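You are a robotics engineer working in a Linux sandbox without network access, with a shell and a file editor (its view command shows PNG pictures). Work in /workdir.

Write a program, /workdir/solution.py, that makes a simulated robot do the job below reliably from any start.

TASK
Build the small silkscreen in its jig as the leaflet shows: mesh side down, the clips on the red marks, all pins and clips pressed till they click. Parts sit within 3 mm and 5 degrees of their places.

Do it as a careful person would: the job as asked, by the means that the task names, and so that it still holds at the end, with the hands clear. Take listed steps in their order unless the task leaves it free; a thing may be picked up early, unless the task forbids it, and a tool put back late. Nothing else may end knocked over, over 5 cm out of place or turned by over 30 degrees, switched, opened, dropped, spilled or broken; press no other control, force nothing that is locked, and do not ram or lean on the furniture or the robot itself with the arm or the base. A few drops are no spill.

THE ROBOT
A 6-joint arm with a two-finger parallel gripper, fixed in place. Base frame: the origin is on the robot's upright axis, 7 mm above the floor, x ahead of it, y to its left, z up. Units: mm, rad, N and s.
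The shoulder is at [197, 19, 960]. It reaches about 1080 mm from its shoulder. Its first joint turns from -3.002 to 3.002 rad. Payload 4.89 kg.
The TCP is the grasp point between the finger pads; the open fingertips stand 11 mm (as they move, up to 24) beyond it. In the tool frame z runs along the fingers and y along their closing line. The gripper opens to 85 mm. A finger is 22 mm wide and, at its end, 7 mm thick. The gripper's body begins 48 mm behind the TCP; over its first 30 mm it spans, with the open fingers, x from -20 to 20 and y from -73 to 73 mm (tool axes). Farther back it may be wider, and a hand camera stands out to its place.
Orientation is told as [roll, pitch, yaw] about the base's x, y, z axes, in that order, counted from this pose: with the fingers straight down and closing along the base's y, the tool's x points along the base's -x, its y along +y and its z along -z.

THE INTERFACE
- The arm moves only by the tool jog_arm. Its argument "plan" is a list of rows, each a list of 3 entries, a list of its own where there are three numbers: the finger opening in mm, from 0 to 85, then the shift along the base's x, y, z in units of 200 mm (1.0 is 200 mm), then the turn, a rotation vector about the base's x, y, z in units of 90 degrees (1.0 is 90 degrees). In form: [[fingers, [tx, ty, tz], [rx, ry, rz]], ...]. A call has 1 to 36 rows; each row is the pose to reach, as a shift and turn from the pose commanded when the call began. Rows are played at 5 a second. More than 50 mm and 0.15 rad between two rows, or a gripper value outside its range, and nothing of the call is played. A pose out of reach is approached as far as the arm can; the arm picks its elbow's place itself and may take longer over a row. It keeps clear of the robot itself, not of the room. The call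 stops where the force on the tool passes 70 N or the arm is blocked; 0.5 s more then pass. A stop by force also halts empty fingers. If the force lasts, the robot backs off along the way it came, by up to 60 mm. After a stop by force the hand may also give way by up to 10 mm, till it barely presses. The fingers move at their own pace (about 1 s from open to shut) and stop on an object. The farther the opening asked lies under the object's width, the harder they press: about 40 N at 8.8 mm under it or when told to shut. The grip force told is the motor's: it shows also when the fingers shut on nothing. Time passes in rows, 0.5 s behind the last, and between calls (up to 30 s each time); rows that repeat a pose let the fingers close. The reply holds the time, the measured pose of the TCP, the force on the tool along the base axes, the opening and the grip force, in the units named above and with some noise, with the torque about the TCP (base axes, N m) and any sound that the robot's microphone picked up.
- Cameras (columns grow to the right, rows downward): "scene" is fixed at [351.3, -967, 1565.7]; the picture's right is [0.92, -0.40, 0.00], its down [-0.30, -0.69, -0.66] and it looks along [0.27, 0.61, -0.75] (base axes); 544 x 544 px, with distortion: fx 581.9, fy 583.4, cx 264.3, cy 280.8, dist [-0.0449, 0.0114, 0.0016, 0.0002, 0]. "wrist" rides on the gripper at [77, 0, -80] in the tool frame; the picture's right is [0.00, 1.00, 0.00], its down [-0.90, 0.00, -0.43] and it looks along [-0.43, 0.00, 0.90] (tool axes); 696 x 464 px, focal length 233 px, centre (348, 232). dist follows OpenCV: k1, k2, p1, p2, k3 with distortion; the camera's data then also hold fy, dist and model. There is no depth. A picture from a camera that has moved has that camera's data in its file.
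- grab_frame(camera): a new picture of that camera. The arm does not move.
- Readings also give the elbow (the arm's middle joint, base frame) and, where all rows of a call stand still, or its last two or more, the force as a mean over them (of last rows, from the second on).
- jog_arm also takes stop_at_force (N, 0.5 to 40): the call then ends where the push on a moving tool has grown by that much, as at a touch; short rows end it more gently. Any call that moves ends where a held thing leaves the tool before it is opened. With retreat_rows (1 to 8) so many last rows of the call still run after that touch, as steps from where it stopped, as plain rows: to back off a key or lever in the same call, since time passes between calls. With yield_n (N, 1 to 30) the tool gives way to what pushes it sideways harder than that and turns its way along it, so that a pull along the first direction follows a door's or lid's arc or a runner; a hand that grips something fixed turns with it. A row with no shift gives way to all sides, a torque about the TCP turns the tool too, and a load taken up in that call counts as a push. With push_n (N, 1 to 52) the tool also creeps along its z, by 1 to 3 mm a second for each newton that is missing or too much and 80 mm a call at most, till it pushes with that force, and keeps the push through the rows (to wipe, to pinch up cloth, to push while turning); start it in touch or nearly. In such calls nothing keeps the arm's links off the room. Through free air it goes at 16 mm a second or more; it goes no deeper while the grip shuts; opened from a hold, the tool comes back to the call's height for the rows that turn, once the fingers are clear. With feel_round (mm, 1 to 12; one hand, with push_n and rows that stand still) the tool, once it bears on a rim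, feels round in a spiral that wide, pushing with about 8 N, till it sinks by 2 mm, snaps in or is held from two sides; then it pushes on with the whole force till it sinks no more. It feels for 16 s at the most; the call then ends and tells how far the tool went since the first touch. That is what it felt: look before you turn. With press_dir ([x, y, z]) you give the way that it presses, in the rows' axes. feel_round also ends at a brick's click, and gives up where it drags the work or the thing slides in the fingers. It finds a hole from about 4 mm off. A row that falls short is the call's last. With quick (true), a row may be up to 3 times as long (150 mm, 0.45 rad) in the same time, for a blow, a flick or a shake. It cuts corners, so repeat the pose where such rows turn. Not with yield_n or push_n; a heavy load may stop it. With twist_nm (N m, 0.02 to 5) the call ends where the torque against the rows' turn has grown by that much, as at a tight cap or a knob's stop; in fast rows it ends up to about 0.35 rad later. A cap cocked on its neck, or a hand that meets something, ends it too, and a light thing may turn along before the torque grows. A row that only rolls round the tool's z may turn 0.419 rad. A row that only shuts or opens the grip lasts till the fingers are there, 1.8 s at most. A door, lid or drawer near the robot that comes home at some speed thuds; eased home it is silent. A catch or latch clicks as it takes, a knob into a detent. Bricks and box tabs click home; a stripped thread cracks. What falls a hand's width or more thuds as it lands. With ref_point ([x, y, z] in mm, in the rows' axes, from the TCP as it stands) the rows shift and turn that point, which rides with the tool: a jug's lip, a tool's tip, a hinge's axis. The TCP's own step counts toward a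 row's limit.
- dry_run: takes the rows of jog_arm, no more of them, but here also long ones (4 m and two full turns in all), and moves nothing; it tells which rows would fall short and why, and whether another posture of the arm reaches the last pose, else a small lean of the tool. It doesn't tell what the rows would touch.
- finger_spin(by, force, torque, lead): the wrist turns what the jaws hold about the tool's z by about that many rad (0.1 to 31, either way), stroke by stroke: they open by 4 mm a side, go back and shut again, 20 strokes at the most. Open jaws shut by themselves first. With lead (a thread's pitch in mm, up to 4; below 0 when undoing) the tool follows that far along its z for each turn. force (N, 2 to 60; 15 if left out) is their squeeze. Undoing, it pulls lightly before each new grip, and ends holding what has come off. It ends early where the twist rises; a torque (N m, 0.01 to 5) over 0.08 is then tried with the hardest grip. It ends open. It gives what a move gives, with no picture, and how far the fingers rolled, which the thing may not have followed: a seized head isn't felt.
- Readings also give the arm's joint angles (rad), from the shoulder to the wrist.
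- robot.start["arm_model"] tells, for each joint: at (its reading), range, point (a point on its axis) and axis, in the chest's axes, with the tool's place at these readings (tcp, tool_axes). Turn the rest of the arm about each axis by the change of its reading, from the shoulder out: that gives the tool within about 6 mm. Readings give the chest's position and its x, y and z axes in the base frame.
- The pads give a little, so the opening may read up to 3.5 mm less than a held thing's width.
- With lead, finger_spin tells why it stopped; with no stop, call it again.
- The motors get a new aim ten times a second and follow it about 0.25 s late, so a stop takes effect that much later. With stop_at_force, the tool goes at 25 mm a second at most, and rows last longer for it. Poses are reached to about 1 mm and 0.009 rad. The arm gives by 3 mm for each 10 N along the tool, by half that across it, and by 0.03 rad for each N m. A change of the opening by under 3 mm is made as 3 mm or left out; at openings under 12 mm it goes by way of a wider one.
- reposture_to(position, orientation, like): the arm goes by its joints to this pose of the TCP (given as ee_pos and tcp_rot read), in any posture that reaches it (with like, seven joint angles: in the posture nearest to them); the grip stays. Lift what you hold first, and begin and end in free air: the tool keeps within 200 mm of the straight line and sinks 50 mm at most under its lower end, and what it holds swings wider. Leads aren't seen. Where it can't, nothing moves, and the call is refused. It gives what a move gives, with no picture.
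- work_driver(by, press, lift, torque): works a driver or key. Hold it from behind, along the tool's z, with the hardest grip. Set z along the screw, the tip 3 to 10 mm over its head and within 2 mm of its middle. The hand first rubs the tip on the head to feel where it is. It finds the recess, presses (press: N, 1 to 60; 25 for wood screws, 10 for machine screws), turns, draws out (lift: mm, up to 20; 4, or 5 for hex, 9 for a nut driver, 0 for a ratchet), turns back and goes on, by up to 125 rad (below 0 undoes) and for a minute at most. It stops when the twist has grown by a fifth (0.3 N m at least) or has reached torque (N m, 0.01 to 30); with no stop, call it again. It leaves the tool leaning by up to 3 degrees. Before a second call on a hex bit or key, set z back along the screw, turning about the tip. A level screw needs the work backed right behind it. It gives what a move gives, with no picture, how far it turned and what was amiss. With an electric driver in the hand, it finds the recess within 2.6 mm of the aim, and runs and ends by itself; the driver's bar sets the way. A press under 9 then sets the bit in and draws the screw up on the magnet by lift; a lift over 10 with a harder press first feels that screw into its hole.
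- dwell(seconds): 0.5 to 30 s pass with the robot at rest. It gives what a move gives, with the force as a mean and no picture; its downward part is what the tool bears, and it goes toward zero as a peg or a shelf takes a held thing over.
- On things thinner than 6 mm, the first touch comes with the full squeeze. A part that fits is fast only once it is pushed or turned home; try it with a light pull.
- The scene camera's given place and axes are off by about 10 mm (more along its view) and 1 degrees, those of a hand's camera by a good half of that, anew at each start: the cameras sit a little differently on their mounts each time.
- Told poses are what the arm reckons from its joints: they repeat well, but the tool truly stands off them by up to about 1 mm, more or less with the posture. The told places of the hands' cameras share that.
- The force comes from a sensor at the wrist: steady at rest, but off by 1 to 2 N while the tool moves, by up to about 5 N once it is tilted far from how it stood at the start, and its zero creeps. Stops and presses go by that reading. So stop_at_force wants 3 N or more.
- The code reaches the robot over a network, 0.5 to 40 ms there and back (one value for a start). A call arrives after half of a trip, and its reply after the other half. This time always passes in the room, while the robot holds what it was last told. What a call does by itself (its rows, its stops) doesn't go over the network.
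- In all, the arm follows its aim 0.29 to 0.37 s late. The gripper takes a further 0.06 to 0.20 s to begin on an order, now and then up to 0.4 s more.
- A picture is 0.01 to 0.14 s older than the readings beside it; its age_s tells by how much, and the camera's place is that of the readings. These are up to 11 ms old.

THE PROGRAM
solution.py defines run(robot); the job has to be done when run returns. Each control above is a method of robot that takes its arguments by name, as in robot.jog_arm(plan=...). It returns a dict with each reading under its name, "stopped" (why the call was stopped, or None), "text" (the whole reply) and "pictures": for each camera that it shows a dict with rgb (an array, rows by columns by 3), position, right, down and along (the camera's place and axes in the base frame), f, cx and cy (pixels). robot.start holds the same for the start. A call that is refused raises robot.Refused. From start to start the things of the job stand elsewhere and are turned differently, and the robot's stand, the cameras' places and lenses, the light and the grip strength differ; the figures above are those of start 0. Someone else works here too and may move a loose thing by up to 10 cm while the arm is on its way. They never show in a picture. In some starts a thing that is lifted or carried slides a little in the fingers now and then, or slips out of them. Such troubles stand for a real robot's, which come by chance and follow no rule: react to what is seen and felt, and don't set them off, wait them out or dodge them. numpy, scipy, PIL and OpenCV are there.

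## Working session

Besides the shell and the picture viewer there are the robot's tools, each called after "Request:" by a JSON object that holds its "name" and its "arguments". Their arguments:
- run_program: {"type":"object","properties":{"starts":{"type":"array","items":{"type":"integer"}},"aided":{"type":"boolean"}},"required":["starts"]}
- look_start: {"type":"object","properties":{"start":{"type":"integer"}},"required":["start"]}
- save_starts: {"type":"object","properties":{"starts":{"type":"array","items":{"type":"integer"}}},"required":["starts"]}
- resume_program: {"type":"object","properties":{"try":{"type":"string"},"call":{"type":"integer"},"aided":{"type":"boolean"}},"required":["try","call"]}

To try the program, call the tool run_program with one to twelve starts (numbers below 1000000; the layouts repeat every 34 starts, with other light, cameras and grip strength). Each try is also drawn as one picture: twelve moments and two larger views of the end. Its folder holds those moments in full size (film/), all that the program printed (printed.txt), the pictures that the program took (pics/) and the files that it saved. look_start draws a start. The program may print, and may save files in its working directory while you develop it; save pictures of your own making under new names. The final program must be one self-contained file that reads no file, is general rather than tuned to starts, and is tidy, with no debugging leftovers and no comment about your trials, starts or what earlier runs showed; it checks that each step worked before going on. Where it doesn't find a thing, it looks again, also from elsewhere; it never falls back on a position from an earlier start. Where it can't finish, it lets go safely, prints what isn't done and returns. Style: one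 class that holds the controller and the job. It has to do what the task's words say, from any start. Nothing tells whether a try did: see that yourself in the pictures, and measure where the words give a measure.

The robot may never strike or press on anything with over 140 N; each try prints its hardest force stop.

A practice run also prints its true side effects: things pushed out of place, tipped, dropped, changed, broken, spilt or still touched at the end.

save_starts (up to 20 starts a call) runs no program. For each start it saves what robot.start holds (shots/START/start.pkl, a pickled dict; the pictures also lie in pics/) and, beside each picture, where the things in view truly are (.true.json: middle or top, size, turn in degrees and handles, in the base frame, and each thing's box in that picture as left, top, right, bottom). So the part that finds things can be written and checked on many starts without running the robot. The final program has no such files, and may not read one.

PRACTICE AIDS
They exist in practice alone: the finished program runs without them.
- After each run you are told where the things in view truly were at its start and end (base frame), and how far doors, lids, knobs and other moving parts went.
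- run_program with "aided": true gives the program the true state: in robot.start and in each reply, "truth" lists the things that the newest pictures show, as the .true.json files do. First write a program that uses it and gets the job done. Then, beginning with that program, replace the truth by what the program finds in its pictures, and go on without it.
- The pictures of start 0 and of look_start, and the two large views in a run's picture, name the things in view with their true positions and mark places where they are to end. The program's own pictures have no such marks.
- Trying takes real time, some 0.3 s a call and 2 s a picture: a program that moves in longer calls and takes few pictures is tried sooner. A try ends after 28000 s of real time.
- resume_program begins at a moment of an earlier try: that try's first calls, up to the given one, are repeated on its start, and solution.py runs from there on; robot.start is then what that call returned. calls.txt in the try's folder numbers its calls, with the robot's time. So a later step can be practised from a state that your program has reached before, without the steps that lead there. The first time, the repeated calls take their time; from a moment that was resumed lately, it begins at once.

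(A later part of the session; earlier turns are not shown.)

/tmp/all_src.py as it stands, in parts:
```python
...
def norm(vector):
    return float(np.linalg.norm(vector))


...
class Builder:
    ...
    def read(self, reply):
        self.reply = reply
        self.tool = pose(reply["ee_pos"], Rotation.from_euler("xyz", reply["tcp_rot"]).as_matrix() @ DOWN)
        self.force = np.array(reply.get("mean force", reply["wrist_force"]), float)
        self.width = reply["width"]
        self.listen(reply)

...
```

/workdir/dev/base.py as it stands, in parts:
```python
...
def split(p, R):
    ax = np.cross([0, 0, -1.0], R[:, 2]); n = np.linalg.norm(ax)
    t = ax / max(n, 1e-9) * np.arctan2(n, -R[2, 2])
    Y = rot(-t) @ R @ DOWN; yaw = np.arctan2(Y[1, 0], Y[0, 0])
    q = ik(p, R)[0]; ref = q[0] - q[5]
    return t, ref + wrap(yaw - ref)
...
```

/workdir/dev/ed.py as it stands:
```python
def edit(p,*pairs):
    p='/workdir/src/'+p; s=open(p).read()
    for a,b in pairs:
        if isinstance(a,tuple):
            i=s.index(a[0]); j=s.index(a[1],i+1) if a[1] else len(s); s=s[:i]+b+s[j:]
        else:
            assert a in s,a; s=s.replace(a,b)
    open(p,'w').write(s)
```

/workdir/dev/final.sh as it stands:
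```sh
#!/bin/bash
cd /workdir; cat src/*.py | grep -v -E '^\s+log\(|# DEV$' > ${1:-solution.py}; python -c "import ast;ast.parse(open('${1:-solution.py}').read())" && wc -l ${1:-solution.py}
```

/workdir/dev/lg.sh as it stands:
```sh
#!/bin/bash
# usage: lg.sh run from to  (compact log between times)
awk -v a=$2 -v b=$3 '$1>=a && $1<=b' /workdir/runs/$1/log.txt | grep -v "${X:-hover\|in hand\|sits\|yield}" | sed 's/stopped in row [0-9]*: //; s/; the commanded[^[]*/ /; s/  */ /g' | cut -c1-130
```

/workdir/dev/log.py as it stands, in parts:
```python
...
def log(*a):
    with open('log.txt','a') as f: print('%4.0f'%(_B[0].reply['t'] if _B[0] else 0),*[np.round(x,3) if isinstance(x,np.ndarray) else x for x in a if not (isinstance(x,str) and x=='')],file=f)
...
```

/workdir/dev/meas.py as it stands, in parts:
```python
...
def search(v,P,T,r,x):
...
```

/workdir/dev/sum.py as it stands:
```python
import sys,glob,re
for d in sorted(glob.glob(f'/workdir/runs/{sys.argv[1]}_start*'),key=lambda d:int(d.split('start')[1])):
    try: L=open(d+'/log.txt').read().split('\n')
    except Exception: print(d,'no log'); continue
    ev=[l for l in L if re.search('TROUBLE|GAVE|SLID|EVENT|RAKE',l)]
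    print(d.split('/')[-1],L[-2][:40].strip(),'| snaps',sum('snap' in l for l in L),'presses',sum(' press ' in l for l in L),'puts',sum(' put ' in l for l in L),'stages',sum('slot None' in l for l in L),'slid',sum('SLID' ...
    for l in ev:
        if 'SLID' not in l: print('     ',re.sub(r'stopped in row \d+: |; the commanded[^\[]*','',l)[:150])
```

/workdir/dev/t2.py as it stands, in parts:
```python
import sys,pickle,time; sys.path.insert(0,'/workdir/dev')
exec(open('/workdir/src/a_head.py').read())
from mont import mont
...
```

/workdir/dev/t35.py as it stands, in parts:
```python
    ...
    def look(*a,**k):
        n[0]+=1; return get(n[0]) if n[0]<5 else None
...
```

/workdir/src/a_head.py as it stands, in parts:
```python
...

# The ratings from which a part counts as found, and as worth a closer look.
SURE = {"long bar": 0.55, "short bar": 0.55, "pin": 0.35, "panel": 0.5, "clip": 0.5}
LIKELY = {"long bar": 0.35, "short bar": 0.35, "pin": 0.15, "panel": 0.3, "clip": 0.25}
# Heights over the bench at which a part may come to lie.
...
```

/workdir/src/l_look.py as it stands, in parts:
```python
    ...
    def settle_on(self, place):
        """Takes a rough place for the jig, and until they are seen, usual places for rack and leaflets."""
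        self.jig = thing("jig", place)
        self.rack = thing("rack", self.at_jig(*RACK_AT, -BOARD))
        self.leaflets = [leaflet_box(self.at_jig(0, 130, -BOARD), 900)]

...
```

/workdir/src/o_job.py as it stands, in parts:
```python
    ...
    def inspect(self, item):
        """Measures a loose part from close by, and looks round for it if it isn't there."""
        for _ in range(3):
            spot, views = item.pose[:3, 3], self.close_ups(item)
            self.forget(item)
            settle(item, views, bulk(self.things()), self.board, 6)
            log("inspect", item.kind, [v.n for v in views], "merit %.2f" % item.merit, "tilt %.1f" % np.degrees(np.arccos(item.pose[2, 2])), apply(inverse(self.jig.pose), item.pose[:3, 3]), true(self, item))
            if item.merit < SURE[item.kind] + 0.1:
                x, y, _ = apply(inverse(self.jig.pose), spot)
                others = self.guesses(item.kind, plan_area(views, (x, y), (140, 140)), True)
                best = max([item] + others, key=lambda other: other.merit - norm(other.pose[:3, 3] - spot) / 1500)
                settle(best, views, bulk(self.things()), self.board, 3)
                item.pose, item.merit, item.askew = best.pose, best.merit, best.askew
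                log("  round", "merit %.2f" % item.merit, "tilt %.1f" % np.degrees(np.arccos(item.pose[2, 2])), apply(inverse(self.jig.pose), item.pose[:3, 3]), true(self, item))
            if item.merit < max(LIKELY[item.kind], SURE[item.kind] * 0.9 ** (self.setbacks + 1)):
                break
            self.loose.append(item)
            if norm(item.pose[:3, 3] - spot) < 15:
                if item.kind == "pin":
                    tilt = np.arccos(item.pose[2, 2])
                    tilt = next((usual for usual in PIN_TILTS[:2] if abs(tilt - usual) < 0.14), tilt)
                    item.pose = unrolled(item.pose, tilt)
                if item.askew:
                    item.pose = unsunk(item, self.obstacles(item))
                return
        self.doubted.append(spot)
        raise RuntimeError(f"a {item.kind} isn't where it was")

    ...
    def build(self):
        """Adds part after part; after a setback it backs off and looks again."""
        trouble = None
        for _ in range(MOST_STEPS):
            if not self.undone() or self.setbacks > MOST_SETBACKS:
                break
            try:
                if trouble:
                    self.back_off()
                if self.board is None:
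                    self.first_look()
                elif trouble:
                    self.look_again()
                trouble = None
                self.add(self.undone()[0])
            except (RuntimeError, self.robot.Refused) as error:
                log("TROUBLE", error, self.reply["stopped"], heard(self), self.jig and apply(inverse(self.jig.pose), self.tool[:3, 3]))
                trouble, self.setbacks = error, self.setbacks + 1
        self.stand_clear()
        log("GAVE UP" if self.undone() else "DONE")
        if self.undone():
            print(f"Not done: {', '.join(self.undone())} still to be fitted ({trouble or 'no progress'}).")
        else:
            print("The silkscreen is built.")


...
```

View /workdir/view/a.png

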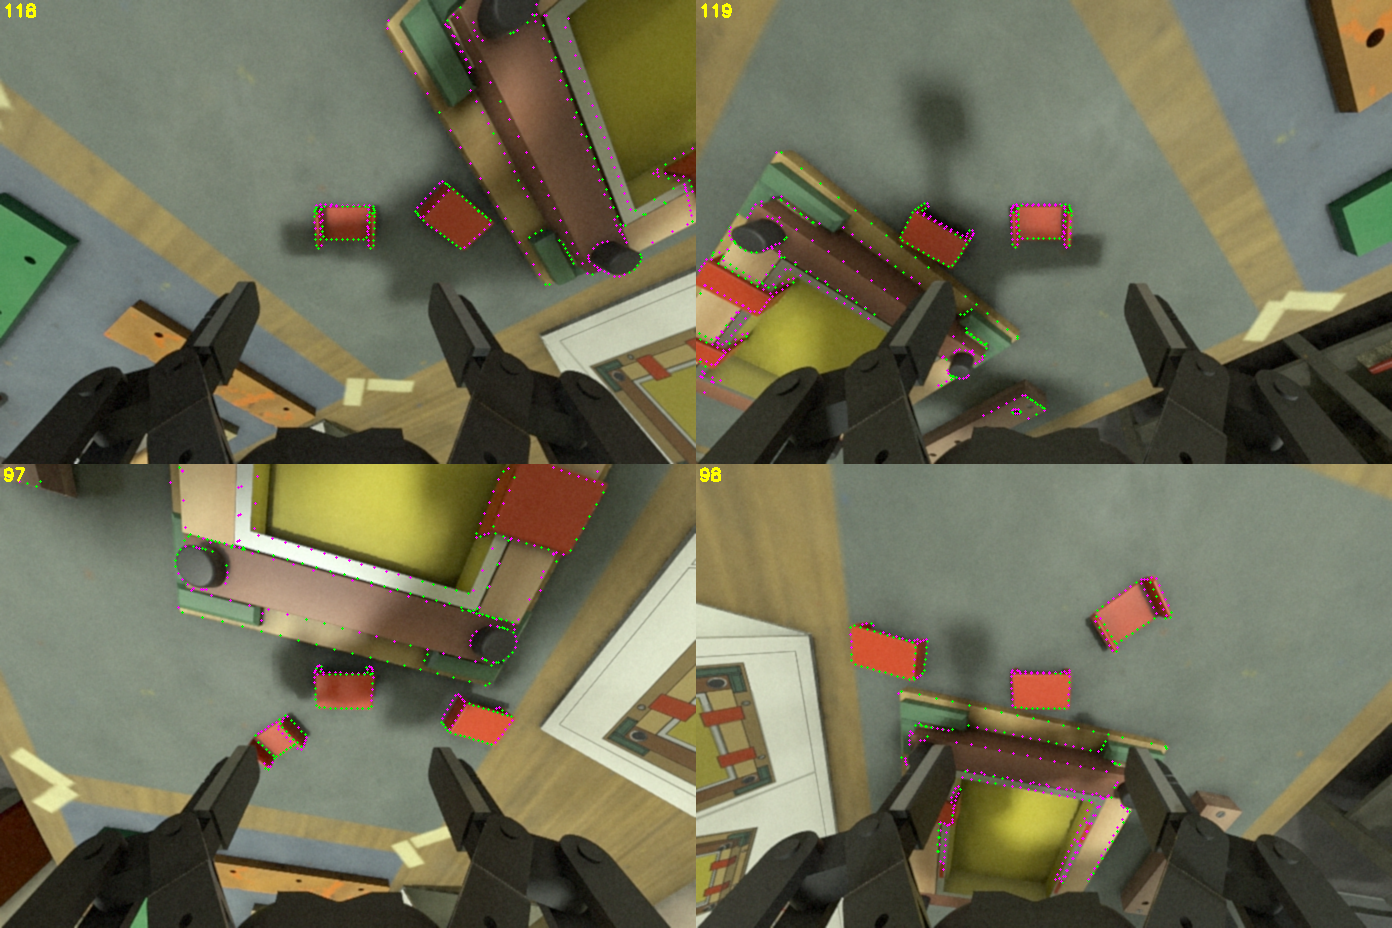

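```bash
cd /workdir && cat > dev/t44.py <<'EOF'
import glob,re,collections
import numpy as np
R=collections.defaultdict(list)
for f in sorted(glob.glob('/workdir/runs/0[23]*_start*/log.txt')):
    if int(f.split('/')[-2][:3])<22: continue
    L=open(f).read().split('\n')
    for i,l in enumerate(L):
        m=re.search(r'inspect (long bar|short bar|pin|panel|clip)',l)
        if not m: continue
        k=m.group(1); l2=L[i+1] if ' round ' in L[i+1] else l
        m=re.search(r'merit ([\d.]+).* T \[(.*)\] tilt (\d+)/(\d+)',l2)
        if not m: continue
        e=np.linalg.norm([float(x) for x in m.group(2).split()]); dt=abs(int(m.group(3))-int(m.group(4)))
        R[k].append((float(m.group(1)),e<2.5 and dt<10,f.split('/')[-2],l2[:4],round(e,1),dt))
for k,v in R.items():
    g=sorted(x[0] for x in v if x[1]); print(k,len(g),'good low',g[:14]); print('   bad',sorted([x[:1]+x[2:] for x in v if not x[1]],reverse=True)[:10])
EOF
python dev/t44.py
```

```text
long bar 204 good low [0.54, 0.61, 0.62, 0.62, 0.63, 0.63, 0.64, 0.66, 0.66, 0.69, 0.7, 0.7, 0.7, 0.71]
   bad [(0.87, '023_start61', ' 760', np.float64(110.9), 107), (0.84, '023_start61', ' 202', np.float64(110.7), 107), (0.83, '023_start61', ' 698', np.float64(107.1), 167), (0.83, '023_start61', ' 364', np.float64(111.5), 108), (0.81, '023_start61', ' 529', np.float64(110.3), 107), (0.8, '023_start61', ' 333', np.float64(7.2), 178), (0.75, '023_start61', ' 141', np.float64(106.6), 167), (0.73, '023_start61', '1091', np.float64(107.2), 167), (0.67, '023_start61', ' 918', np.float64(112.8), 76), (0.63, '023_start61', ' 859', np.float64(121.3), 162)]
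short bar 199 good low [0.69, 0.69, 0.71, 0.71, 0.73, 0.73, 0.73, 0.74, 0.74, 0.74, 0.74, 0.74, 0.74, 0.75]
   bad []
pin 599 good low [0.33, 0.33, 0.34, 0.35, 0.36, 0.37, 0.38, 0.38, 0.38, 0.38, 0.39, 0.39, 0.39, 0.39]
   bad [(0.62, '030_start127', ' 401', np.float64(2.8), 1), (0.6, '029_start106', ' 245', np.float64(0.7), 11), (0.6, '022_start1', ' 366', np.float64(1.7), 10), (0.56, '033_start147', ' 532', np.float64(3.3), 6), (0.55, '033_start147', ' 611', np.float64(3.4), 6), (0.53, '029_start111', ' 459', np.float64(4.8), 1), (0.53, '023_start52', ' 296', np.float64(2.6), 1), (0.51, '037_start152', ' 405', np.float64(2.1), 14), (0.51, '023_start64', ' 572', np.float64(2.5), 2), (0.5, '030_start125', ' 312', np.float64(3.3), 13)]
panel 174 good low [0.51, 0.54, 0.54, 0.59, 0.66, 0.67, 0.68, 0.69, 0.69, 0.69, 0.71, 0.72, 0.73, 0.73]
   bad [(0.86, '029_start114', ' 487', np.float64(2.5), 0), (0.83, '022_start3', ' 530', np.float64(2.6), 0), (0.58, '023_start52', ' 628', np.float64(2.9), 0), (0.58, '023_start52', ' 569', np.float64(3.0), 0), (0.39, '030_start121', ' 603', np.float64(175.8), 14)]
clip 413 good low [0.39, 0.4, 0.42, 0.42, 0.42, 0.44, 0.44, 0.44, 0.45, 0.45, 0.48, 0.48, 0.48, 0.48]
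   bad [(0.71, '023_start52', ' 726', np.float64(3.0), 1), (0.67, '023_start52', ' 841', np.float64(2.8), 0), (0.28, '028_start45', ' 527', np.float64(19.5), 1), (0.05, '037_start152', '1001', np.float64(28.8), 90)]
```

```bash
cd /workdir && python - <<'EOF'
exec(open('/workdir/dev/ed.py').read())
edit('a_head.py',('''# The ratings from which a part counts as found, and as worth a closer look.
SURE = {"long bar": 0.55, "short bar": 0.55, "pin": 0.35, "panel": 0.5, "clip": 0.5}
''','''# The ratings from which a part counts as found, as confirmed from close by, and as worth a closer look.
SURE = {"long bar": 0.55, "short bar": 0.55, "pin": 0.35, "panel": 0.5, "clip": 0.5}
CONFIRMED = {"long bar": 0.49, "short bar": 0.49, "pin": 0.31, "panel": 0.45, "clip": 0.37}
'''))
edit('o_job.py',('SURE[item.kind] * 0.9 ** (self.setbacks + 1)','CONFIRMED[item.kind] * 0.9 ** self.setbacks'))
EOF
dev/mk.sh dev/log.py; grep -n CONFIRMED solution.py
```

```text
1688 solution.py
42:CONFIRMED = {"long bar": 0.49, "short bar": 0.49, "pin": 0.31, "panel": 0.45, "clip": 0.37}
1348:            if item.merit < max(LIKELY[item.kind], CONFIRMED[item.kind] * 0.9 ** self.setbacks):
```

Request:
{"name": "run_program", "arguments": {"starts": [164,165,166,167,168,169,170,171,172,173,174,175], "aided": true}}

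```text
start 164: the program ran to its end; ended at 772 s after 428 calls; force stops 0; side effects: none; picture: runs/038_start164/film.png
truly, at the start (base frame, mm): long frame bar middle [624.0, -402.0, 745.0], turned -5.0 degrees; short frame bar middle [443.0, -330.0, 745.0], turned 87.0 degrees; long frame bar middle [646.0, -273.0, 745.0], turned -162.0 degrees; short frame bar middle [491.0, -326.0, 745.0], turned -89.0 degrees; yellow mesh panel middle [666.0, -756.0, 745.0], turned 7.0 degrees; corner pin middle [515.0, -635.0, 742.0], turned 24.0 degrees; corner pin middle [514.0, -460.0, 743.0], turned 133.0 degrees; corner pin middle [496.0, -686.0, 742.0], turned -32.0 degrees; corner pin middle [499.0, -747.0, 742.0], turned 135.0 degrees; red frame clip middle [418.0, -677.0, 743.0], turned 102.0 degrees; red frame clip middle [408.0, -495.0, 743.0], turned 96.0 degrees; red frame clip middle [621.0, -880.0, 743.0], turned -100.0 degrees; red frame clip middle [420.0, -771.0, 743.0], turned -7.0 degrees
truly, at the end (base frame, mm): long frame bar middle [699.0, -558.0, 754.0], turned -91.0 degrees; short frame bar middle [631.0, -462.0, 754.0], turned -1.0 degrees; long frame bar middle [561.0, -555.0, 754.0], turned 89.0 degrees; short frame bar middle [629.0, -651.0, 754.0], turned -1.0 degrees; yellow mesh panel middle [629.0, -556.0, 754.0], turned -91.0 degrees; corner pin middle [559.0, -649.0, 761.0], turned -135.0 degrees; corner pin middle [697.0, -652.0, 761.0], turned -165.0 degrees; corner pin middle [562.0, -461.0, 761.0], turned 135.0 degrees; corner pin middle [700.0, -464.0, 761.0], turned 2.0 degrees; red frame clip middle [565.0, -515.0, 760.0], turned 89.0 degrees; red frame clip middle [694.0, -597.0, 760.0],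 turned -92.0 degrees; red frame clip middle [696.0, -517.0, 760.0], turned -91.0 degrees; red frame clip middle [563.0, -595.0, 760.0], turned 89.0 degrees; silkscreen leaflet middle [901.0, -503.0, 868.0], turned -83.0 degrees
The silkscreen is built.

start 165: the program ran to its end; ended at 855 s after 465 calls; force stops 0; side effects: none; picture: runs/038_start165/film.png
truly, at the start (base frame, mm): long frame bar middle [725.0, -342.0, 751.0], turned -4.0 degrees; short frame bar middle [546.0, -293.0, 751.0], turned -88.0 degrees; long frame bar middle [744.0, -291.0, 751.0], turned 0.0 degrees; short frame bar middle [590.0, -272.0, 751.0], turned -89.0 degrees; yellow mesh panel middle [803.0, -717.0, 751.0], turned -91.0 degrees; corner pin middle [771.0, -199.0, 748.0], turned -154.0 degrees; corner pin middle [519.0, -561.0, 749.0], turned 107.0 degrees; corner pin middle [528.0, -467.0, 748.0], turned 27.0 degrees; corner pin middle [709.0, -745.0, 748.0], turned 17.0 degrees; red frame clip middle [545.0, -655.0, 748.0], turned -141.0 degrees; red frame clip middle [692.0, -676.0, 748.0], turned -150.0 degrees; red frame clip middle [629.0, -656.0, 748.0], turned 177.0 degrees; red frame clip middle [606.0, -593.0, 748.0], turned -111.0 degrees
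truly, at the end (base frame, mm): long frame bar middle [667.0, -496.0, 760.0], turned -89.0 degrees; short frame bar middle [735.0, -401.0, 760.0], turned 1.0 degrees; long frame bar middle [805.0, -493.0, 760.0], turned -89.0 degrees; short frame bar middle [737.0, -588.0, 760.0], turned -179.0 degrees; yellow mesh panel middle [735.0, -494.0, 760.0], turned -89.0 degrees; corner pin middle [803.0, -399.0, 766.0], turned 143.0 degrees; corner pin middle [668.0, -590.0, 766.0], turned -124.0 degrees; corner pin middle [665.0, -402.0, 766.0], turned 135.0 degrees; corner pin middle [806.0, -587.0, 766.0], turned -110.0 degrees; red frame clip middle [800.0, -453.0, 765.0], turned 91.0 degrees; red frame clip middle [801.0, -533.0, 765.0], turned 91.0 degrees; red frame clip middle [670.0, -535.0, 765.0], turned -89.0 degrees; red frame clip middle [669.0, -455.0, 765.0], turned -89.0 degrees; silkscreen leaflet middle [977.0, -407.0, 873.0], turned -87.0 degrees; worn rubber middle [753.0, -885.0, 745.0], turned 1.0 degrees
The silkscreen is built.

start 166: the program ran to its end; ended at 1205 s after 680 calls; force stops 0; side effects: none; picture: runs/038_start166/film.png
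truly, at the start (base frame, mm): long frame bar middle [584.0, -314.0, 750.0], turned -1.0 degrees; short frame bar middle [387.0, -167.0, 750.0], turned 98.0 degrees; long frame bar middle [603.0, -227.0, 750.0], turned 20.0 degrees; short frame bar middle [449.0, -265.0, 750.0], turned -89.0 degrees; yellow mesh panel middle [671.0, -723.0, 750.0], turned -178.0 degrees; corner pin middle [381.0, -284.0, 747.0], turned -130.0 degrees; corner pin middle [503.0, -700.0, 748.0], turned 172.0 degrees; corner pin middle [394.0, -592.0, 747.0], turned -3.0 degrees; corner pin middle [466.0, -779.0, 747.0], turned 134.0 degrees; red frame clip middle [408.0, -732.0, 747.0], turned 68.0 degrees; red frame clip middle [443.0, -548.0, 747.0], turned 167.0 degrees; red frame clip middle [506.0, -628.0, 747.0], turned 53.0 degrees; red frame clip middle [455.0, -414.0, 747.0], turned 110.0 degrees
truly, at the end (base frame, mm): long frame bar middle [638.0, -493.0, 759.0], turned -92.0 degrees; short frame bar middle [574.0, -395.0, 759.0], turned 177.0 degrees; long frame bar middle [501.0, -486.0, 759.0], turned -93.0 degrees; short frame bar middle [565.0, -583.0, 759.0], turned -3.0 degrees; yellow mesh panel middle [569.0, -489.0, 759.0], turned -93.0 degrees; corner pin middle [496.0, -580.0, 765.0], turned -147.0 degrees; corner pin middle [642.0, -399.0, 765.0], turned 51.0 degrees; corner pin middle [634.0, -587.0, 765.0], turned -157.0 degrees; corner pin middle [505.0, -392.0, 765.0], turned 162.0 degrees; red frame clip middle [633.0, -532.0, 765.0], turned -93.0 degrees; red frame clip middle [636.0, -452.0, 765.0], turned 87.0 degrees; red frame clip middle [501.0, -526.0, 765.0], turned -92.0 degrees; red frame clip middle [505.0, -446.0, 765.0], turned -93.0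 degrees; silkscreen leaflet middle [831.0, -404.0, 873.0], turned -99.0 degrees; worn rubber middle [561.0, -880.0, 744.0], turned -3.0 degrees
The silkscreen is built.

start 167: the program ran to its end; ended at 764 s after 437 calls; force stops 0; side effects: none; picture: runs/038_start167/film.png
truly, at the start (base frame, mm): long frame bar middle [204.0, 609.0, 755.0], turned 95.0 degrees; short frame bar middle [144.0, 440.0, 755.0], turned -6.0 degrees; long frame bar middle [165.0, 596.0, 755.0], turned 96.0 degrees; short frame bar middle [102.0, 560.0, 755.0], turned 102.0 degrees; yellow mesh panel middle [619.0, 757.0, 755.0], turned -74.0 degrees; corner pin middle [405.0, 420.0, 752.0], turned -141.0 degrees; corner pin middle [558.0, 411.0, 753.0], turned -116.0 degrees; corner pin middle [237.0, 600.0, 753.0], turned 176.0 degrees; corner pin middle [321.0, 725.0, 752.0], turned 159.0 degrees; red frame clip middle [229.0, 385.0, 753.0], turned 54.0 degrees; red frame clip middle [636.0, 572.0, 753.0], turned -38.0 degrees; red frame clip middle [538.0, 551.0, 753.0], turned 70.0 degrees; red frame clip middle [613.0, 473.0, 753.0], turned -115.0 degrees; framed glass middle [-93.0, 669.0, 751.0], turned 95.0 degrees; green pilot lens middle [-188.0, 522.0, 771.0], turned 5.0 degrees; brass thumb nut middle [-150.0, 453.0, 753.0], turned 5.0 degrees
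truly, at the end (base frame, mm): long frame bar middle [362.0, 686.0, 764.0], turned 6.0 degrees; short frame bar middle [275.0, 608.0, 764.0], turned -85.0 degrees; long frame bar middle [375.0, 549.0, 764.0], turned 5.0 degrees; short frame bar middle [462.0, 627.0, 764.0], turned 96.0 degrees; yellow mesh panel middle [369.0, 618.0, 764.0], turned 6.0 degrees; corner pin middle [469.0, 558.0, 771.0], turned -62.0 degrees; corner pin middle [282.0, 540.0, 771.0], turned -138.0 degrees; corner pin middle [269.0, 677.0, 771.0], turned 133.0 degrees; corner pin middle [456.0, 695.0, 771.0], turned 168.0 degrees; red frame clip middle [336.0, 548.0, 770.0], turned -175.0 degrees; red frame clip middle [402.0, 687.0, 770.0], turned 6.0 degrees; red frame clip middle [323.0, 679.0, 770.0], turned 6.0 degrees; red frame clip middle [416.0, 556.0, 770.0], turned -174.0 degrees; silkscreen leaflet middle [292.0, 881.0, 878.0], turned -3.0 degrees
The silkscreen is built.

start 168: the program ran to its end; ended at 781 s after 439 calls; force stops 0; side effects: none; picture: runs/038_start168/film.png
truly, at the start (base frame, mm): long frame bar middle [586.0, -422.0, 757.0], turned -7.0 degrees; short frame bar middle [401.0, -442.0, 757.0], turned 95.0 degrees; long frame bar middle [719.0, -327.0, 757.0], turned 176.0 degrees; short frame bar middle [582.0, -269.0, 757.0], turned 82.0 degrees; yellow mesh panel middle [613.0, -869.0, 757.0], turned 90.0 degrees; corner pin middle [392.0, -627.0, 753.0], turned -117.0 degrees; corner pin middle [458.0, -307.0, 755.0], turned -177.0 degrees; corner pin middle [424.0, -787.0, 753.0], turned 125.0 degrees; corner pin middle [372.0, -782.0, 753.0], turned 67.0 degrees; red frame clip middle [521.0, -745.0, 754.0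], turned 166.0 degrees; red frame clip middle [468.0, -875.0, 754.0], turned -101.0 degrees; red frame clip middle [406.0, -694.0, 754.0], turned 44.0 degrees; red frame clip middle [394.0, -862.0, 754.0], turned 115.0 degrees
truly, at the end (base frame, mm): long frame bar middle [680.0, -611.0, 766.0], turned -96.0 degrees; short frame bar middle [622.0, -510.0, 766.0], turned 174.0 degrees; long frame bar middle [543.0, -597.0, 766.0], turned 84.0 degrees; short frame bar middle [601.0, -697.0, 766.0], turned -6.0 degrees; yellow mesh panel middle [611.0, -603.0, 766.0], turned 84.0 degrees; corner pin middle [670.0, -704.0, 772.0], turned 152.0 degrees; corner pin middle [532.0, -690.0, 772.0], turned -149.0 degrees; corner pin middle [553.0, -503.0, 772.0], turned -169.0 degrees; corner pin middle [690.0, -518.0, 772.0], turned 134.0 degrees; red frame clip middle [551.0, -556.0, 771.0], turned -96.0 degrees; red frame clip middle [542.0, -636.0, 771.0], turned -97.0 degrees; red frame clip middle [681.0, -570.0, 771.0], turned 84.0 degrees; red frame clip middle [672.0, -650.0, 771.0], turned 84.0 degrees; silkscreen leaflet middle [849.0, -627.0, 879.0], turned -95.0 degrees
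The silkscreen is built.

start 169: the program ran to its end; ended at 832 s after 467 calls; force stops 0; side effects: none; picture: runs/038_start169/film.png
truly, at the start (base frame, mm): long frame bar middle [533.0, -441.0, 742.0], turned -12.0 degrees; short frame bar middle [382.0, -313.0, 742.0], turned -117.0 degrees; long frame bar middle [586.0, -367.0, 742.0], turned -17.0 degrees; short frame bar middle [629.0, -303.0, 742.0], turned 174.0 degrees; yellow mesh panel middle [566.0, -841.0, 743.0], turned 81.0 degrees; corner pin middle [544.0, -737.0, 739.0], turned 166.0 degrees; corner pin middle [339.0, -879.0, 740.0], turned 118.0 degrees; corner pin middle [432.0, -855.0, 739.0], turned 25.0 degrees; corner pin middle [421.0, -553.0, 739.0], turned -140.0 degrees; red frame clip middle [464.0, -766.0, 740.0], turned 56.0 degrees; red frame clip middle [385.0, -760.0, 740.0], turned -34.0 degrees; red frame clip middle [325.0, -503.0, 740.0], turned 37.0 degrees; red frame clip middle [343.0, -641.0, 740.0], turned 138.0 degrees; brass thumb nut middle [491.0, -53.0, 740.0], turned -96.0 degrees; green pilot lens middle [566.0, -29.0, 758.0], turned -96.0 degrees; brass thumb nut middle [497.0, 3.0, 740.0], turned -96.0 degrees
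truly, at the end (base frame, mm): long frame bar middle [621.0, -601.0, 752.0], turned -96.0 degrees; short frame bar middle [543.0, -687.0, 751.0], turned 174.0 degrees; long frame bar middle [484.0, -587.0, 752.0], turned -96.0 degrees; short frame bar middle [562.0, -500.0, 751.0], turned 174.0 degrees; yellow mesh panel middle [552.0, -593.0, 752.0], turned 84.0 degrees; corner pin middle [631.0, -507.0, 758.0], turned 174.0 degrees; corner pin middle [611.0, -694.0, 758.0], turned 80.0 degrees; corner pin middle [493.0, -493.0, 758.0], turned 158.0 degrees; corner pin middle [474.0, -680.0, 758.0], turned -158.0 degrees; red frame clip middle [614.0, -639.0, 757.0], turned -95.0 degrees; red frame clip middle [483.0, -626.0, 757.0], turned -95.0 degrees; red frame clip middle [491.0, -547.0, 757.0], turned -95.0 degrees; red frame clip middle [622.0, -560.0, 757.0], turned -96.0 degrees; silkscreen leaflet middle [816.0, -683.0, 865.0], turned -86.0 degrees; framed glass middle [692.0, -151.0, 738.0], turned -6.0 degrees
The silkscreen is built.

start 170: the program ran to its end; ended at 701 s after 395 calls; force stops 0; side effects: none; picture: runs/038_start170/film.png
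truly, at the start (base frame, mm): long frame bar middle [687.0, -241.0, 743.0], turned -1.0 degrees; short frame bar middle [470.0, -180.0, 743.0], turned -83.0 degrees; long frame bar middle [541.0, -201.0, 743.0], turned 96.0 degrees; short frame bar middle [724.0, -95.0, 743.0], turned -162.0 degrees; yellow mesh panel middle [739.0, -644.0, 743.0], turned -86.0 degrees; corner pin middle [493.0, -485.0, 740.0], turned 90.0 degrees; corner pin middle [490.0, -292.0, 741.0], turned 164.0 degrees; corner pin middle [634.0, -189.0, 740.0], turned -22.0 degrees; corner pin middle [558.0, -518.0, 740.0], turned 99.0 degrees; red frame clip middle [509.0, -599.0, 741.0], turned -42.0 degrees; red frame clip middle [578.0, -451.0, 741.0], turned -140.0 degrees; red frame clip middle [541.0, -676.0, 741.0], turned 50.0 degrees; red frame clip middle [621.0, -587.0, 741.0], turned -82.0 degrees; green pilot lens middle [606.0, 163.0, 759.0], turned -85.0 degrees; brass thumb nut middle [537.0, 126.0, 741.0], turned -85.0 degrees; red fuse carrier middle [603.0, 203.0, 754.0], turned -85.0 degrees
truly, at the end (base frame, mm): long frame bar middle [763.0, -389.0, 752.0], turned -85.0 degrees; short frame bar middle [687.0, -301.0, 752.0], turned 5.0 degrees; long frame bar middle [625.0, -400.0, 752.0], turned 95.0 degrees; short frame bar middle [702.0, -488.0, 752.0], turned -175.0 degrees; yellow mesh panel middle [694.0, -395.0, 752.0], turned 95.0 degrees; corner pin middle [755.0, -295.0, 759.0], turned 73.0 degrees; corner pin middle [771.0, -483.0, 759.0], turned 167.0 degrees; corner pin middle [633.0, -494.0, 759.0], turned -130.0 degrees; corner pin middle [618.0, -307.0, 759.0], turned 136.0 degrees; red frame clip middle [763.0, -429.0, 758.0], turned -85.0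 degrees; red frame clip middle [626.0, -360.0, 758.0], turned 95.0 degrees; red frame clip middle [632.0, -440.0, 758.0], turned 94.0 degrees; red frame clip middle [756.0, -349.0, 758.0], turned -85.0 degrees; silkscreen leaflet middle [927.0, -388.0, 866.0], turned -84.0 degrees
The silkscreen is built.

start 171: the program ran to its end; ended at 739 s after 429 calls; force stops 0; side effects: none; picture: runs/038_start171/film.png
truly, at the start (base frame, mm): long frame bar middle [343.0, 587.0, 749.0], turned 81.0 degrees; short frame bar middle [283.0, 359.0, 749.0], turned 179.0 degrees; long frame bar middle [514.0, 694.0, 749.0], turned -176.0 degrees; short frame bar middle [234.0, 479.0, 749.0], turned 88.0 degrees; yellow mesh panel middle [721.0, 597.0, 749.0], turned 87.0 degrees; corner pin middle [701.0, 428.0, 746.0], turned -120.0 degrees; corner pin middle [748.0, 421.0, 747.0], turned -123.0 degrees; corner pin middle [323.0, 441.0, 746.0], turned 69.0 degrees; corner pin middle [603.0, 382.0, 747.0], turned -147.0 degrees; red frame clip middle [825.0, 434.0, 747.0], turned -22.0 degrees; red frame clip middle [827.0, 649.0, 747.0], turned 22.0 degrees; red frame clip middle [646.0, 440.0, 747.0], turned 136.0 degrees; red frame clip middle [409.0, 368.0, 747.0], turned -164.0 degrees; brass thumb nut middle [-17.0, 446.0, 747.0], turned 2.0 degrees; framed glass middle [51.0, 659.0, 745.0], turned 92.0 degrees; green pilot lens middle [-51.0, 516.0, 765.0], turned 2.0 degrees
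truly, at the end (base frame, mm): long frame bar middle [513.0, 514.0, 758.0], turned 2.0 degrees; short frame bar middle [416.0, 578.0, 758.0], turned 93.0 degrees; long frame bar middle [507.0, 652.0, 758.0], turned 2.0 degrees; short frame bar middle [604.0, 586.0, 758.0], turned 92.0 degrees; yellow mesh panel middle [510.0, 582.0, 758.0], turned -177.0 degrees; corner pin middle [419.0, 510.0, 765.0], turned -57.0 degrees; corner pin middle [413.0, 648.0, 765.0], turned 126.0 degrees; corner pin middle [601.0, 655.0, 765.0], turned -42.0 degrees; corner pin middle [607.0, 518.0, 765.0], turned -33.0 degrees; red frame clip middle [473.0, 515.0, 764.0], turned 3.0 degrees; red frame clip middle [547.0, 650.0, 764.0], turned 2.0 degrees; red frame clip middle [553.0, 519.0, 764.0], turned -177.0 degrees; red frame clip middle [467.0, 646.0, 764.0], turned 3.0 degrees; silkscreen leaflet middle [571.0, 839.0, 872.0], turned 5.0 degrees; worn rubber middle [900.0, 609.0, 744.0], turned 92.0 degrees
The silkscreen is built.

start 172: the program ran to its end; ended at 825 s after 443 calls; force stops 0; side effects: none; picture: runs/038_start172/film.png
truly, at the start (base frame, mm): long frame bar middle [599.0, -405.0, 740.0], turned -8.0 degrees; short frame bar middle [452.0, -283.0, 740.0], turned 73.0 degrees; long frame bar middle [614.0, -332.0, 740.0], turned 2.0 degrees; short frame bar middle [391.0, -316.0, 740.0], turned -95.0 degrees; yellow mesh panel middle [588.0, -799.0, 740.0], turned -9.0 degrees; corner pin middle [422.0, -655.0, 738.0], turned -2.0 degrees; corner pin middle [477.0, -603.0, 737.0], turned 20.0 degrees; corner pin middle [610.0, -437.0, 737.0], turned 89.0 degrees; corner pin middle [438.0, -700.0, 737.0], turned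 -167.0 degrees; red frame clip middle [463.0, -753.0, 738.0], turned -43.0 degrees; red frame clip middle [481.0, -465.0, 738.0], turned 125.0 degrees; red frame clip middle [362.0, -700.0, 738.0], turned -9.0 degrees; red frame clip middle [386.0, -836.0, 738.0], turned -164.0 degrees; brass thumb nut middle [530.0, -33.0, 738.0], turned -95.0 degrees
truly, at the end (base frame, mm): long frame bar middle [662.0, -580.0, 749.0], turned -95.0 degrees; short frame bar middle [585.0, -668.0, 749.0], turned -5.0 degrees; long frame bar middle [525.0, -567.0, 749.0], turned -95.0 degrees; short frame bar middle [602.0, -480.0, 749.0], turned -5.0 degrees; yellow mesh panel middle [593.0, -573.0, 749.0], turned 85.0 degrees; corner pin middle [671.0, -487.0, 756.0], turned 49.0 degrees; corner pin middle [533.0, -474.0, 756.0], turned 132.0 degrees; corner pin middle [516.0, -661.0, 756.0], turned 121.0 degrees; corner pin middle [653.0, -674.0, 756.0], turned 68.0 degrees; red frame clip middle [531.0, -528.0, 755.0], turned -94.0 degrees; red frame clip middle [524.0, -608.0, 755.0], turned -94.0 degrees; red frame clip middle [655.0, -619.0, 755.0], turned 86.0 degrees; red frame clip middle [662.0, -539.0, 755.0], turned -95.0 degrees; silkscreen leaflet middle [850.0, -673.0, 863.0], turned -86.0 degrees; worn rubber middle [566.0, -964.0, 735.0], turned -5.0 degrees
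The silkscreen is built.

start 173: the program ran to its end; ended at 711 s after 424 calls; force stops 0; side effects: none; picture: runs/038_start173/film.png
truly, at the start (base frame, mm): long frame bar middle [673.0, -376.0, 757.0], turned 10.0 degrees; short frame bar middle [389.0, -322.0, 757.0], turned -103.0 degrees; long frame bar middle [714.0, -289.0, 757.0], turned -164.0 degrees; short frame bar middle [460.0, -357.0, 757.0], turned -95.0 degrees; yellow mesh panel middle [654.0, -779.0, 757.0], turned -92.0 degrees; corner pin middle [385.0, -445.0, 754.0], turned 49.0 degrees; corner pin middle [479.0, -803.0, 755.0], turned 133.0 degrees; corner pin middle [388.0, -676.0, 754.0], turned -177.0 degrees; corner pin middle [527.0, -299.0, 754.0], turned 77.0 degrees; red frame clip middle [397.0, -566.0, 755.0], turned 12.0 degrees; red frame clip middle [431.0, -828.0, 755.0], turned -21.0 degrees; red frame clip middle [508.0, -699.0, 755.0], turned 45.0 degrees; red frame clip middle [556.0, -790.0, 755.0], turned -2.0 degrees
truly, at the end (base frame, mm): long frame bar middle [542.0, -559.0, 766.0], turned -89.0 degrees; short frame bar middle [608.0, -463.0, 766.0], turned -178.0 degrees; long frame bar middle [680.0, -555.0, 766.0], turned 91.0 degrees; short frame bar middle [613.0, -651.0, 766.0], turned -178.0 degrees; yellow mesh panel middle [610.0, -557.0, 766.0], turned -89.0 degrees; corner pin middle [539.0, -465.0, 772.0], turned 130.0 degrees; corner pin middle [682.0, -649.0, 772.0], turned 125.0 degrees; corner pin middle [544.0, -653.0, 772.0], turned -134.0 degrees; corner pin middle [677.0, -461.0, 772.0], turned 42.0 degrees; red frame clip middle [674.0, -515.0, 772.0], turned 92.0 degrees; red frame clip middle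 [545.0, -598.0, 772.0], turned 91.0 degrees; red frame clip middle [543.0, -518.0, 772.0], turned 92.0 degrees; red frame clip middle [676.0, -595.0, 772.0], turned -88.0 degrees; silkscreen leaflet middle [850.0, -657.0, 880.0], turned -92.0 degrees; framed glass middle [694.0, -100.0, 753.0], turned 2.0 degrees
The silkscreen is built.

start 174: the program ran to its end; ended at 935 s after 543 calls; force stops 0; side effects: none; picture: runs/038_start174/film.png
truly, at the start (base frame, mm): long frame bar middle [617.0, -370.0, 741.0], turned 7.0 degrees; short frame bar middle [413.0, -337.0, 741.0], turned -82.0 degrees; long frame bar middle [628.0, -310.0, 741.0], turned 5.0 degrees; short frame bar middle [463.0, -300.0, 741.0], turned -76.0 degrees; yellow mesh panel middle [690.0, -747.0, 742.0], turned 3.0 degrees; corner pin middle [489.0, -648.0, 738.0], turned -156.0 degrees; corner pin middle [636.0, -221.0, 739.0], turned 101.0 degrees; corner pin middle [544.0, -595.0, 743.0], turned 157.0 degrees; corner pin middle [390.0, -491.0, 738.0], turned -146.0 degrees; red frame clip middle [440.0, -676.0, 739.0], turned 79.0 degrees; red frame clip middle [549.0, -750.0, 739.0], turned 143.0 degrees; red frame clip middle [500.0, -695.0, 739.0], turned 145.0 degrees; red frame clip middle [562.0, -858.0, 739.0], turned -86.0 degrees
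truly, at the end (base frame, mm): long frame bar middle [706.0, -510.0, 751.0], turned -85.0 degrees; short frame bar middle [629.0, -423.0, 750.0], turned 5.0 degrees; long frame bar middle [569.0, -523.0, 751.0], turned -85.0 degrees; short frame bar middle [646.0, -610.0, 750.0], turned 5.0 degrees; yellow mesh panel middle [637.0, -516.0, 751.0], turned -85.0 degrees; corner pin middle [698.0, -417.0, 757.0], turned -175.0 degrees; corner pin middle [577.0, -616.0, 757.0], turned -119.0 degrees; corner pin middle [560.0, -429.0, 757.0], turned 137.0 degrees; corner pin middle [714.0, -604.0, 757.0], turned 169.0 degrees; red frame clip middle [706.0, -551.0, 756.0], turned 95.0 degrees; red frame clip middle [575.0, -562.0, 756.0], turned 95.0 degrees; red frame clip middle [569.0, -482.0, 756.0], turned 95.0 degrees; red frame clip middle [699.0, -471.0, 756.0], turned -86.0 degrees; silkscreen leaflet middle [894.0, -442.0, 864.0], turned -91.0 degrees
The silkscreen is built.

start 175: the program ran to its end; ended at 672 s after 383 calls; force stops 0; side effects: none; picture: runs/038_start175/film.png
truly, at the start (base frame, mm): long frame bar middle [227.0, 584.0, 749.0], turned -81.0 degrees; short frame bar middle [150.0, 408.0, 749.0], turned -14.0 degrees; long frame bar middle [95.0, 578.0, 749.0], turned -84.0 degrees; short frame bar middle [152.0, 597.0, 749.0], turned -87.0 degrees; yellow mesh panel middle [593.0, 648.0, 749.0], turned 99.0 degrees; corner pin middle [298.0, 493.0, 746.0], turned 14.0 degrees; corner pin middle [648.0, 511.0, 746.0], turned -33.0 degrees; corner pin middle [514.0, 420.0, 746.0], turned -1.0 degrees; corner pin middle [452.0, 408.0, 746.0], turned 148.0 degrees; red frame clip middle [545.0, 492.0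, 747.0], turned 176.0 degrees; red frame clip middle [280.0, 401.0, 747.0], turned -156.0 degrees; red frame clip middle [711.0, 609.0, 747.0], turned -118.0 degrees; red frame clip middle [609.0, 426.0, 747.0], turned -89.0 degrees
truly, at the end (base frame, mm): long frame bar middle [407.0, 548.0, 758.0], turned -173.0 degrees; short frame bar middle [305.0, 605.0, 758.0], turned -83.0 degrees; long frame bar middle [390.0, 685.0, 758.0], turned -173.0 degrees; short frame bar middle [492.0, 628.0, 758.0], turned -83.0 degrees; yellow mesh panel middle [398.0, 617.0, 758.0], turned 7.0 degrees; corner pin middle [483.0, 697.0, 764.0], turned -33.0 degrees; corner pin middle [500.0, 560.0, 764.0], turned -34.0 degrees; corner pin middle [314.0, 537.0, 764.0], turned -127.0 degrees; corner pin middle [297.0, 674.0, 765.0], turned 142.0 degrees; red frame clip middle [430.0, 687.0, 764.0], turned -173.0 degrees; red frame clip middle [367.0, 547.0, 764.0], turned -173.0 degrees; red frame clip middle [446.0, 557.0, 764.0], turned -173.0 degrees; red frame clip middle [351.0, 677.0, 764.0], turned -172.0 degrees; silkscreen leaflet middle [480.0, 862.0, 872.0], turned 13.0 degrees
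The silkscreen is built.
```

```bash
cd /workdir; python dev/sum.py 038 2>&1 | cut -c1-200; dev/lg.sh 038_start166 0 1205 | grep -E 'TROUBLE|found|way cost|inspect|round' | cut -c1-150 | awk '$1>150' | head -70
```

```text
038_start164 772 DONE | snaps 8 presses 8 puts 16 stages 3 slid 1
038_start165 855 DONE | snaps 8 presses 8 puts 14 stages 1 slid 0
       130 TROUBLE stopped on the way the held thing left the tool[-35.28  58.41  77.22]
       518   RAKE False [-32.45  31.6    0.33] [ 0.  -1.7  2.4] None
038_start166 1205 DONE | snaps 8 presses 8 puts 21 stages 8 slid 1
       166 TROUBLE a short bar slipped out the held thing left the tool[-314.05 -198.06   47.12]
       280 TROUBLE stopped on the way the held thing left the tool[-181.46  -79.95   50.92]
       868 TROUBLE stopped on the way the held thing left the tool[17.64 23.29 81.42]
038_start167 764 DONE | snaps 8 presses 8 puts 20 stages 3 slid 0
038_start168 781 DONE | snaps 8 presses 8 puts 18 stages 3 slid 2
038_start169 832 DONE | snaps 8 presses 8 puts 18 stages 5 slid 0
038_start170 701 DONE | snaps 8 presses 8 puts 14 stages 1 slid 0
038_start171 739 DONE | snaps 8 presses 8 puts 13 stages 0 slid 1
       124 TROUBLE a long bar slipped out the held thing left the tool[  9.25 111.38  53.82]
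038_start172 825 DONE | snaps 8 presses 8 puts 18 stages 3 slid 1
038_start173 711 DONE | snaps 8 presses 8 puts 13 stages 0 slid 4
       155 TROUBLE a short bar was moved None [-204.54 -145.88   59.02]
038_start174 935 DONE | snaps 8 presses 9 puts 17 stages 3 slid 1
       218 TROUBLE a short bar doesn't sit in its place None [ 45.52  -1.47 125.92]
       522 TROUBLE stopped on the way the held thing left the tool[  66.73 -137.04   93.92]
038_start175 672 DONE | snaps 8 presses 8 puts 14 stages 0 slid 0
 158 inspect short bar [28, 29] merit 0.82 tilt 0.4 [-313.21 -198.23 -9.09] T [-0.3 -0.2 0. ] tilt 0/0
 158 way cost 0.0 slot 0 lean 11/11 cam low 38 38
 166 TROUBLE a short bar slipped out the held thing left the tool [-314.05 -198.06 47.12]
 217 found pa 0.84 sh 0.88 sh 0.81 cl 0.73 cl 0.73 cl 0.73 cl 0.67 pi 0.82 pi 0.69 pi 0.58 pi 0.54 missing [] 31 44
 225 inspect short bar [49, 50] merit 0.81 tilt 0.1 [-217.68 -131.95 -9.16] T [0.1 0.4 0.1] tilt 0/0
 225 way cost 0.3 slot 0 lean 11/11 cam low 38 38
 268 inspect short bar [55, 56] merit 0.78 tilt 0.5 [-312.65 -198.58 -9.09] T [0. 0.3 0. ] tilt 0/1
 268 way cost 0.0 slot 1 lean 11/11 cam low 38 38
 280 TROUBLE stopped on the way the held thing left the tool [-181.46 -79.95 50.92]
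 364 found pa 0.89 cl 0.75 cl 0.70 cl 0.67 cl 0.63 pi 0.76 pi 0.69 pi 0.62 pi 0.61 sh 0.84 missing [] 58 72
 372 inspect short bar [79, 80] merit 0.88 tilt 89.9 [-233.06 -110.5 2.08] T [-0.2 0.1 -0.2] tilt 90/90
 372 way cost 12.8 slot None lean 0/56 cam low 36 30
 410 inspect short bar [83, 84] merit 0.09 tilt 146.1 [-287.55 28.89 13.74] T [ 2.1 -13.1 -4.5] tilt 0/146
 410 round merit 0.80 tilt 2.1 [-269.9 32.65 -9.04] T [ 0.1 -0.4 -0. ] tilt 0/2
 410 way cost 0.1 slot 1 lean 12/11 cam high 38 38
 475 inspect pin [89, 90] merit 0.66 tilt 77.7 [-199.15 -199.09 -1.72] T [0.5 0. 0.4] tilt 76/78
 475 way cost 5.4 slot None lean 7/7 cam high 32 32
 512 inspect pin [93, 94] merit 0.74 tilt 76.8 [-279.9 30.54 -1.59] T [-0.5 0.3 0.3] tilt 76/77
 512 way cost 2.1 slot 1 lean 48/28 cam high 32 32
 568 inspect pin [97, 98] merit 0.61 tilt 77.4 [297.16 -86.71 -1.28] T [-0.5 0.4 -0. ] tilt 76/77
 568 way cost 5.3 slot None lean 0/0 cam high 32 32
 598 inspect pin [101, 102] merit 0.80 tilt 76.9 [-283.99 29.75 -1.52] T [ 0. -0.4 0.2] tilt 76/77
 598 way cost 2.1 slot 3 lean 48/28 cam high 32 32
 652 inspect pin [105, 106] merit 0.77 tilt 91.4 [217.22 -57.26 -1.03] T [-0.3 0.1 -0.1] tilt 92/91
 652 way cost 5.4 slot None lean 0/16 cam high 32 32
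 680 inspect pin [109, 110] merit 0.81 tilt 76.8 [-280.02 29.83 -1.5 ] T [0.2 0.2 0.2] tilt 76/77
 680 way cost 2.1 slot 2 lean 48/28 cam high 32 32
 733 inspect pin [113, 114] merit 0.70 tilt 80.2 [ 111.02 -173.87 -0.65] T [-0.4 -0.3 -0.8] tilt 76/80
 733 way cost 3.0 slot 0 lean 48/28 cam high 32 32
 814 inspect panel [125, 126] merit 0.77 tilt 0.2 [228.78 112.09 -7.92] T [ 0.2 0.2 -1.2] tilt 0/0
 814 way cost 1.5 slot 0 lean 11/11 cam low 22 22
 851 inspect clip [131, 132] merit 0.77 tilt 0.5 [ 249.87 -149.43 -8.65] T [-0.5 -0.4 -0.7] tilt 0/1
 851 way cost 0.6 slot 2 lean 0/1 cam high 52 52
 868 TROUBLE stopped on the way the held thing left the tool [17.64 23.29 81.42]
 927 found cl 0.70 cl 0.63 cl 0.58 cl 0.56 missing [] 134 148
 935 inspect clip [151, 152] merit 0.67 tilt 0.3 [ 65.09 -124.25 -8.88] T [ 0.3 0.2 -0.5] tilt 0/0
 935 way cost 0.7 slot 2 lean 0/0 cam high 52 52
 968 inspect clip [155, 156] merit 0.80 tilt 0.4 [ -69.42 -118.43 -8.94] T [-0. 0.1 -0.4] tilt 0/0
 968 way cost 5.9 slot None lean 11/12 cam low 40 40
 998 inspect clip [159, 160] merit 0.67 tilt 0.2 [-279.81 29.96 -9. ] T [ 0.4 0.2 -0.4] tilt 0/0
 998 way cost 0.6 slot 3 lean 0/0 cam high 52 52
1038 inspect clip [163, 164] merit 0.75 tilt 1.7 [141.96 -56.65 -8.62] T [-0.3 0.4 -0.8] tilt 0/2
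1038 way cost 6.6 slot None lean 0/2 cam high 60 60 ROUGH
1067 inspect clip [166, 167] merit 0.73 tilt 0.6 [-279.94 29.87 -8.88] T [-0.5 0.2 -0.5] tilt 0/1
1067 way cost 0.6 slot 1 lean 0/1 cam low 52 52
1103 inspect clip [170, 171] merit 0.65 tilt 177.8 [39.57 -6.35 16.68] T [ 0. 0.4 -0.5] tilt 180/178
1103 way cost 22.2 slot None lean 48/40 cam high 52 52
1130 inspect clip [174, 175] merit 0.62 tilt 89.6 [-278.79 22.55 3.06] T [ 0.6 0.5 -0.2] tilt 90/90
1130 way cost 13.9 slot None lean 41/48 cam low 52 52
1163 inspect clip [178, 179] merit 0.69 tilt 0.5 [-280.9 30.18 -8.88] T [ 0.1 0.2 -0.5] tilt 0/0
1163 way cost 0.8 slot 0 lean 11/12 cam low 52 52
```

```bash
cd /workdir && python - <<'EOF'
exec(open('/workdir/dev/ed.py').read())
edit('l_look.py',('"""Takes a rough place for the jig, and until they are seen, usual places for rack and leaflets."""','"""Takes a place for the jig with its pin rack. Until the leaflet is seen, all behind the jig is avoided."""'))
edit('o_job.py',('except (RuntimeError, self.robot.Refused) as error:','except (RuntimeError, ValueError, self.robot.Refused) as error:'))
EOF
dev/final.sh; python dev/lint.py solution.py; awk 'length>120' solution.py; grep -n -E 'log\(|DEV|truth|pickle|open\(' solution.py; grep -n '#' solution.py | cut -c1-170; ls runs/038_start175 | grep -v pkl
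```

```text
1624 solution.py
unused top {'run'}
unused fields {'straight'}
431:    image, valid = rectify(view, np.log(view.rgb + 8), view.free, pose(middle), xs, xs)
584:        colours = colours + weight * np.log(np.maximum(image @ UNMIX, 3) ** 2)
712:        found += list(np.log(sample(view.rgb, pixels)[seen] + 5))
21:BENCH_GUESS = 738.0  # only where the search for the jig begins; its height is then seen and felt
23:RACK_AT = (-10.0, -165.0)  # the fixed pin rack, in the jig's frame
25:SAG = 0.1  # how far a pressing hand slips toward the robot for each mm that the arm gives
29:# Spots in the jig's frame from above which the bench is looked over.
34:# How high over its place a part is let go, and how much higher it may stop and still have entered.
37:# Where a part is tried, in steps ahead and aside, until it enters.
40:# The ratings from which a part counts as found, as confirmed from close by, and as worth a closer look.
44:# Heights over the bench at which a part may come to lie.
48:# ---- Poses and boxes ----
155:# ---- Shapes: boxes for their bulk, and edge samples of (point, tangent, face normal) ----
265:# The parts' places in the jig's frame, in the leaflet's order.
295:# ---- The hand and the arm ----
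375:# ---- Pictures ----
546:# ---- Finding parts ----
555:# A lying pin rests on its tip, balances on its head's side, or leans on something.
562:# Where a thing shows its colour, and its bounds of lightness, redness and yellowness against the jig's board.
775:# ---- Grasps ----
886:    # ---- Moving ----
988:    # ---- Looking ----
1170:    # ---- Planning ----
1314:    # ---- Taking and placing ----
1576:    # ---- The job ----
calls.txt
film
film.png
log.txt
pics
printed.txt
solution.py
```

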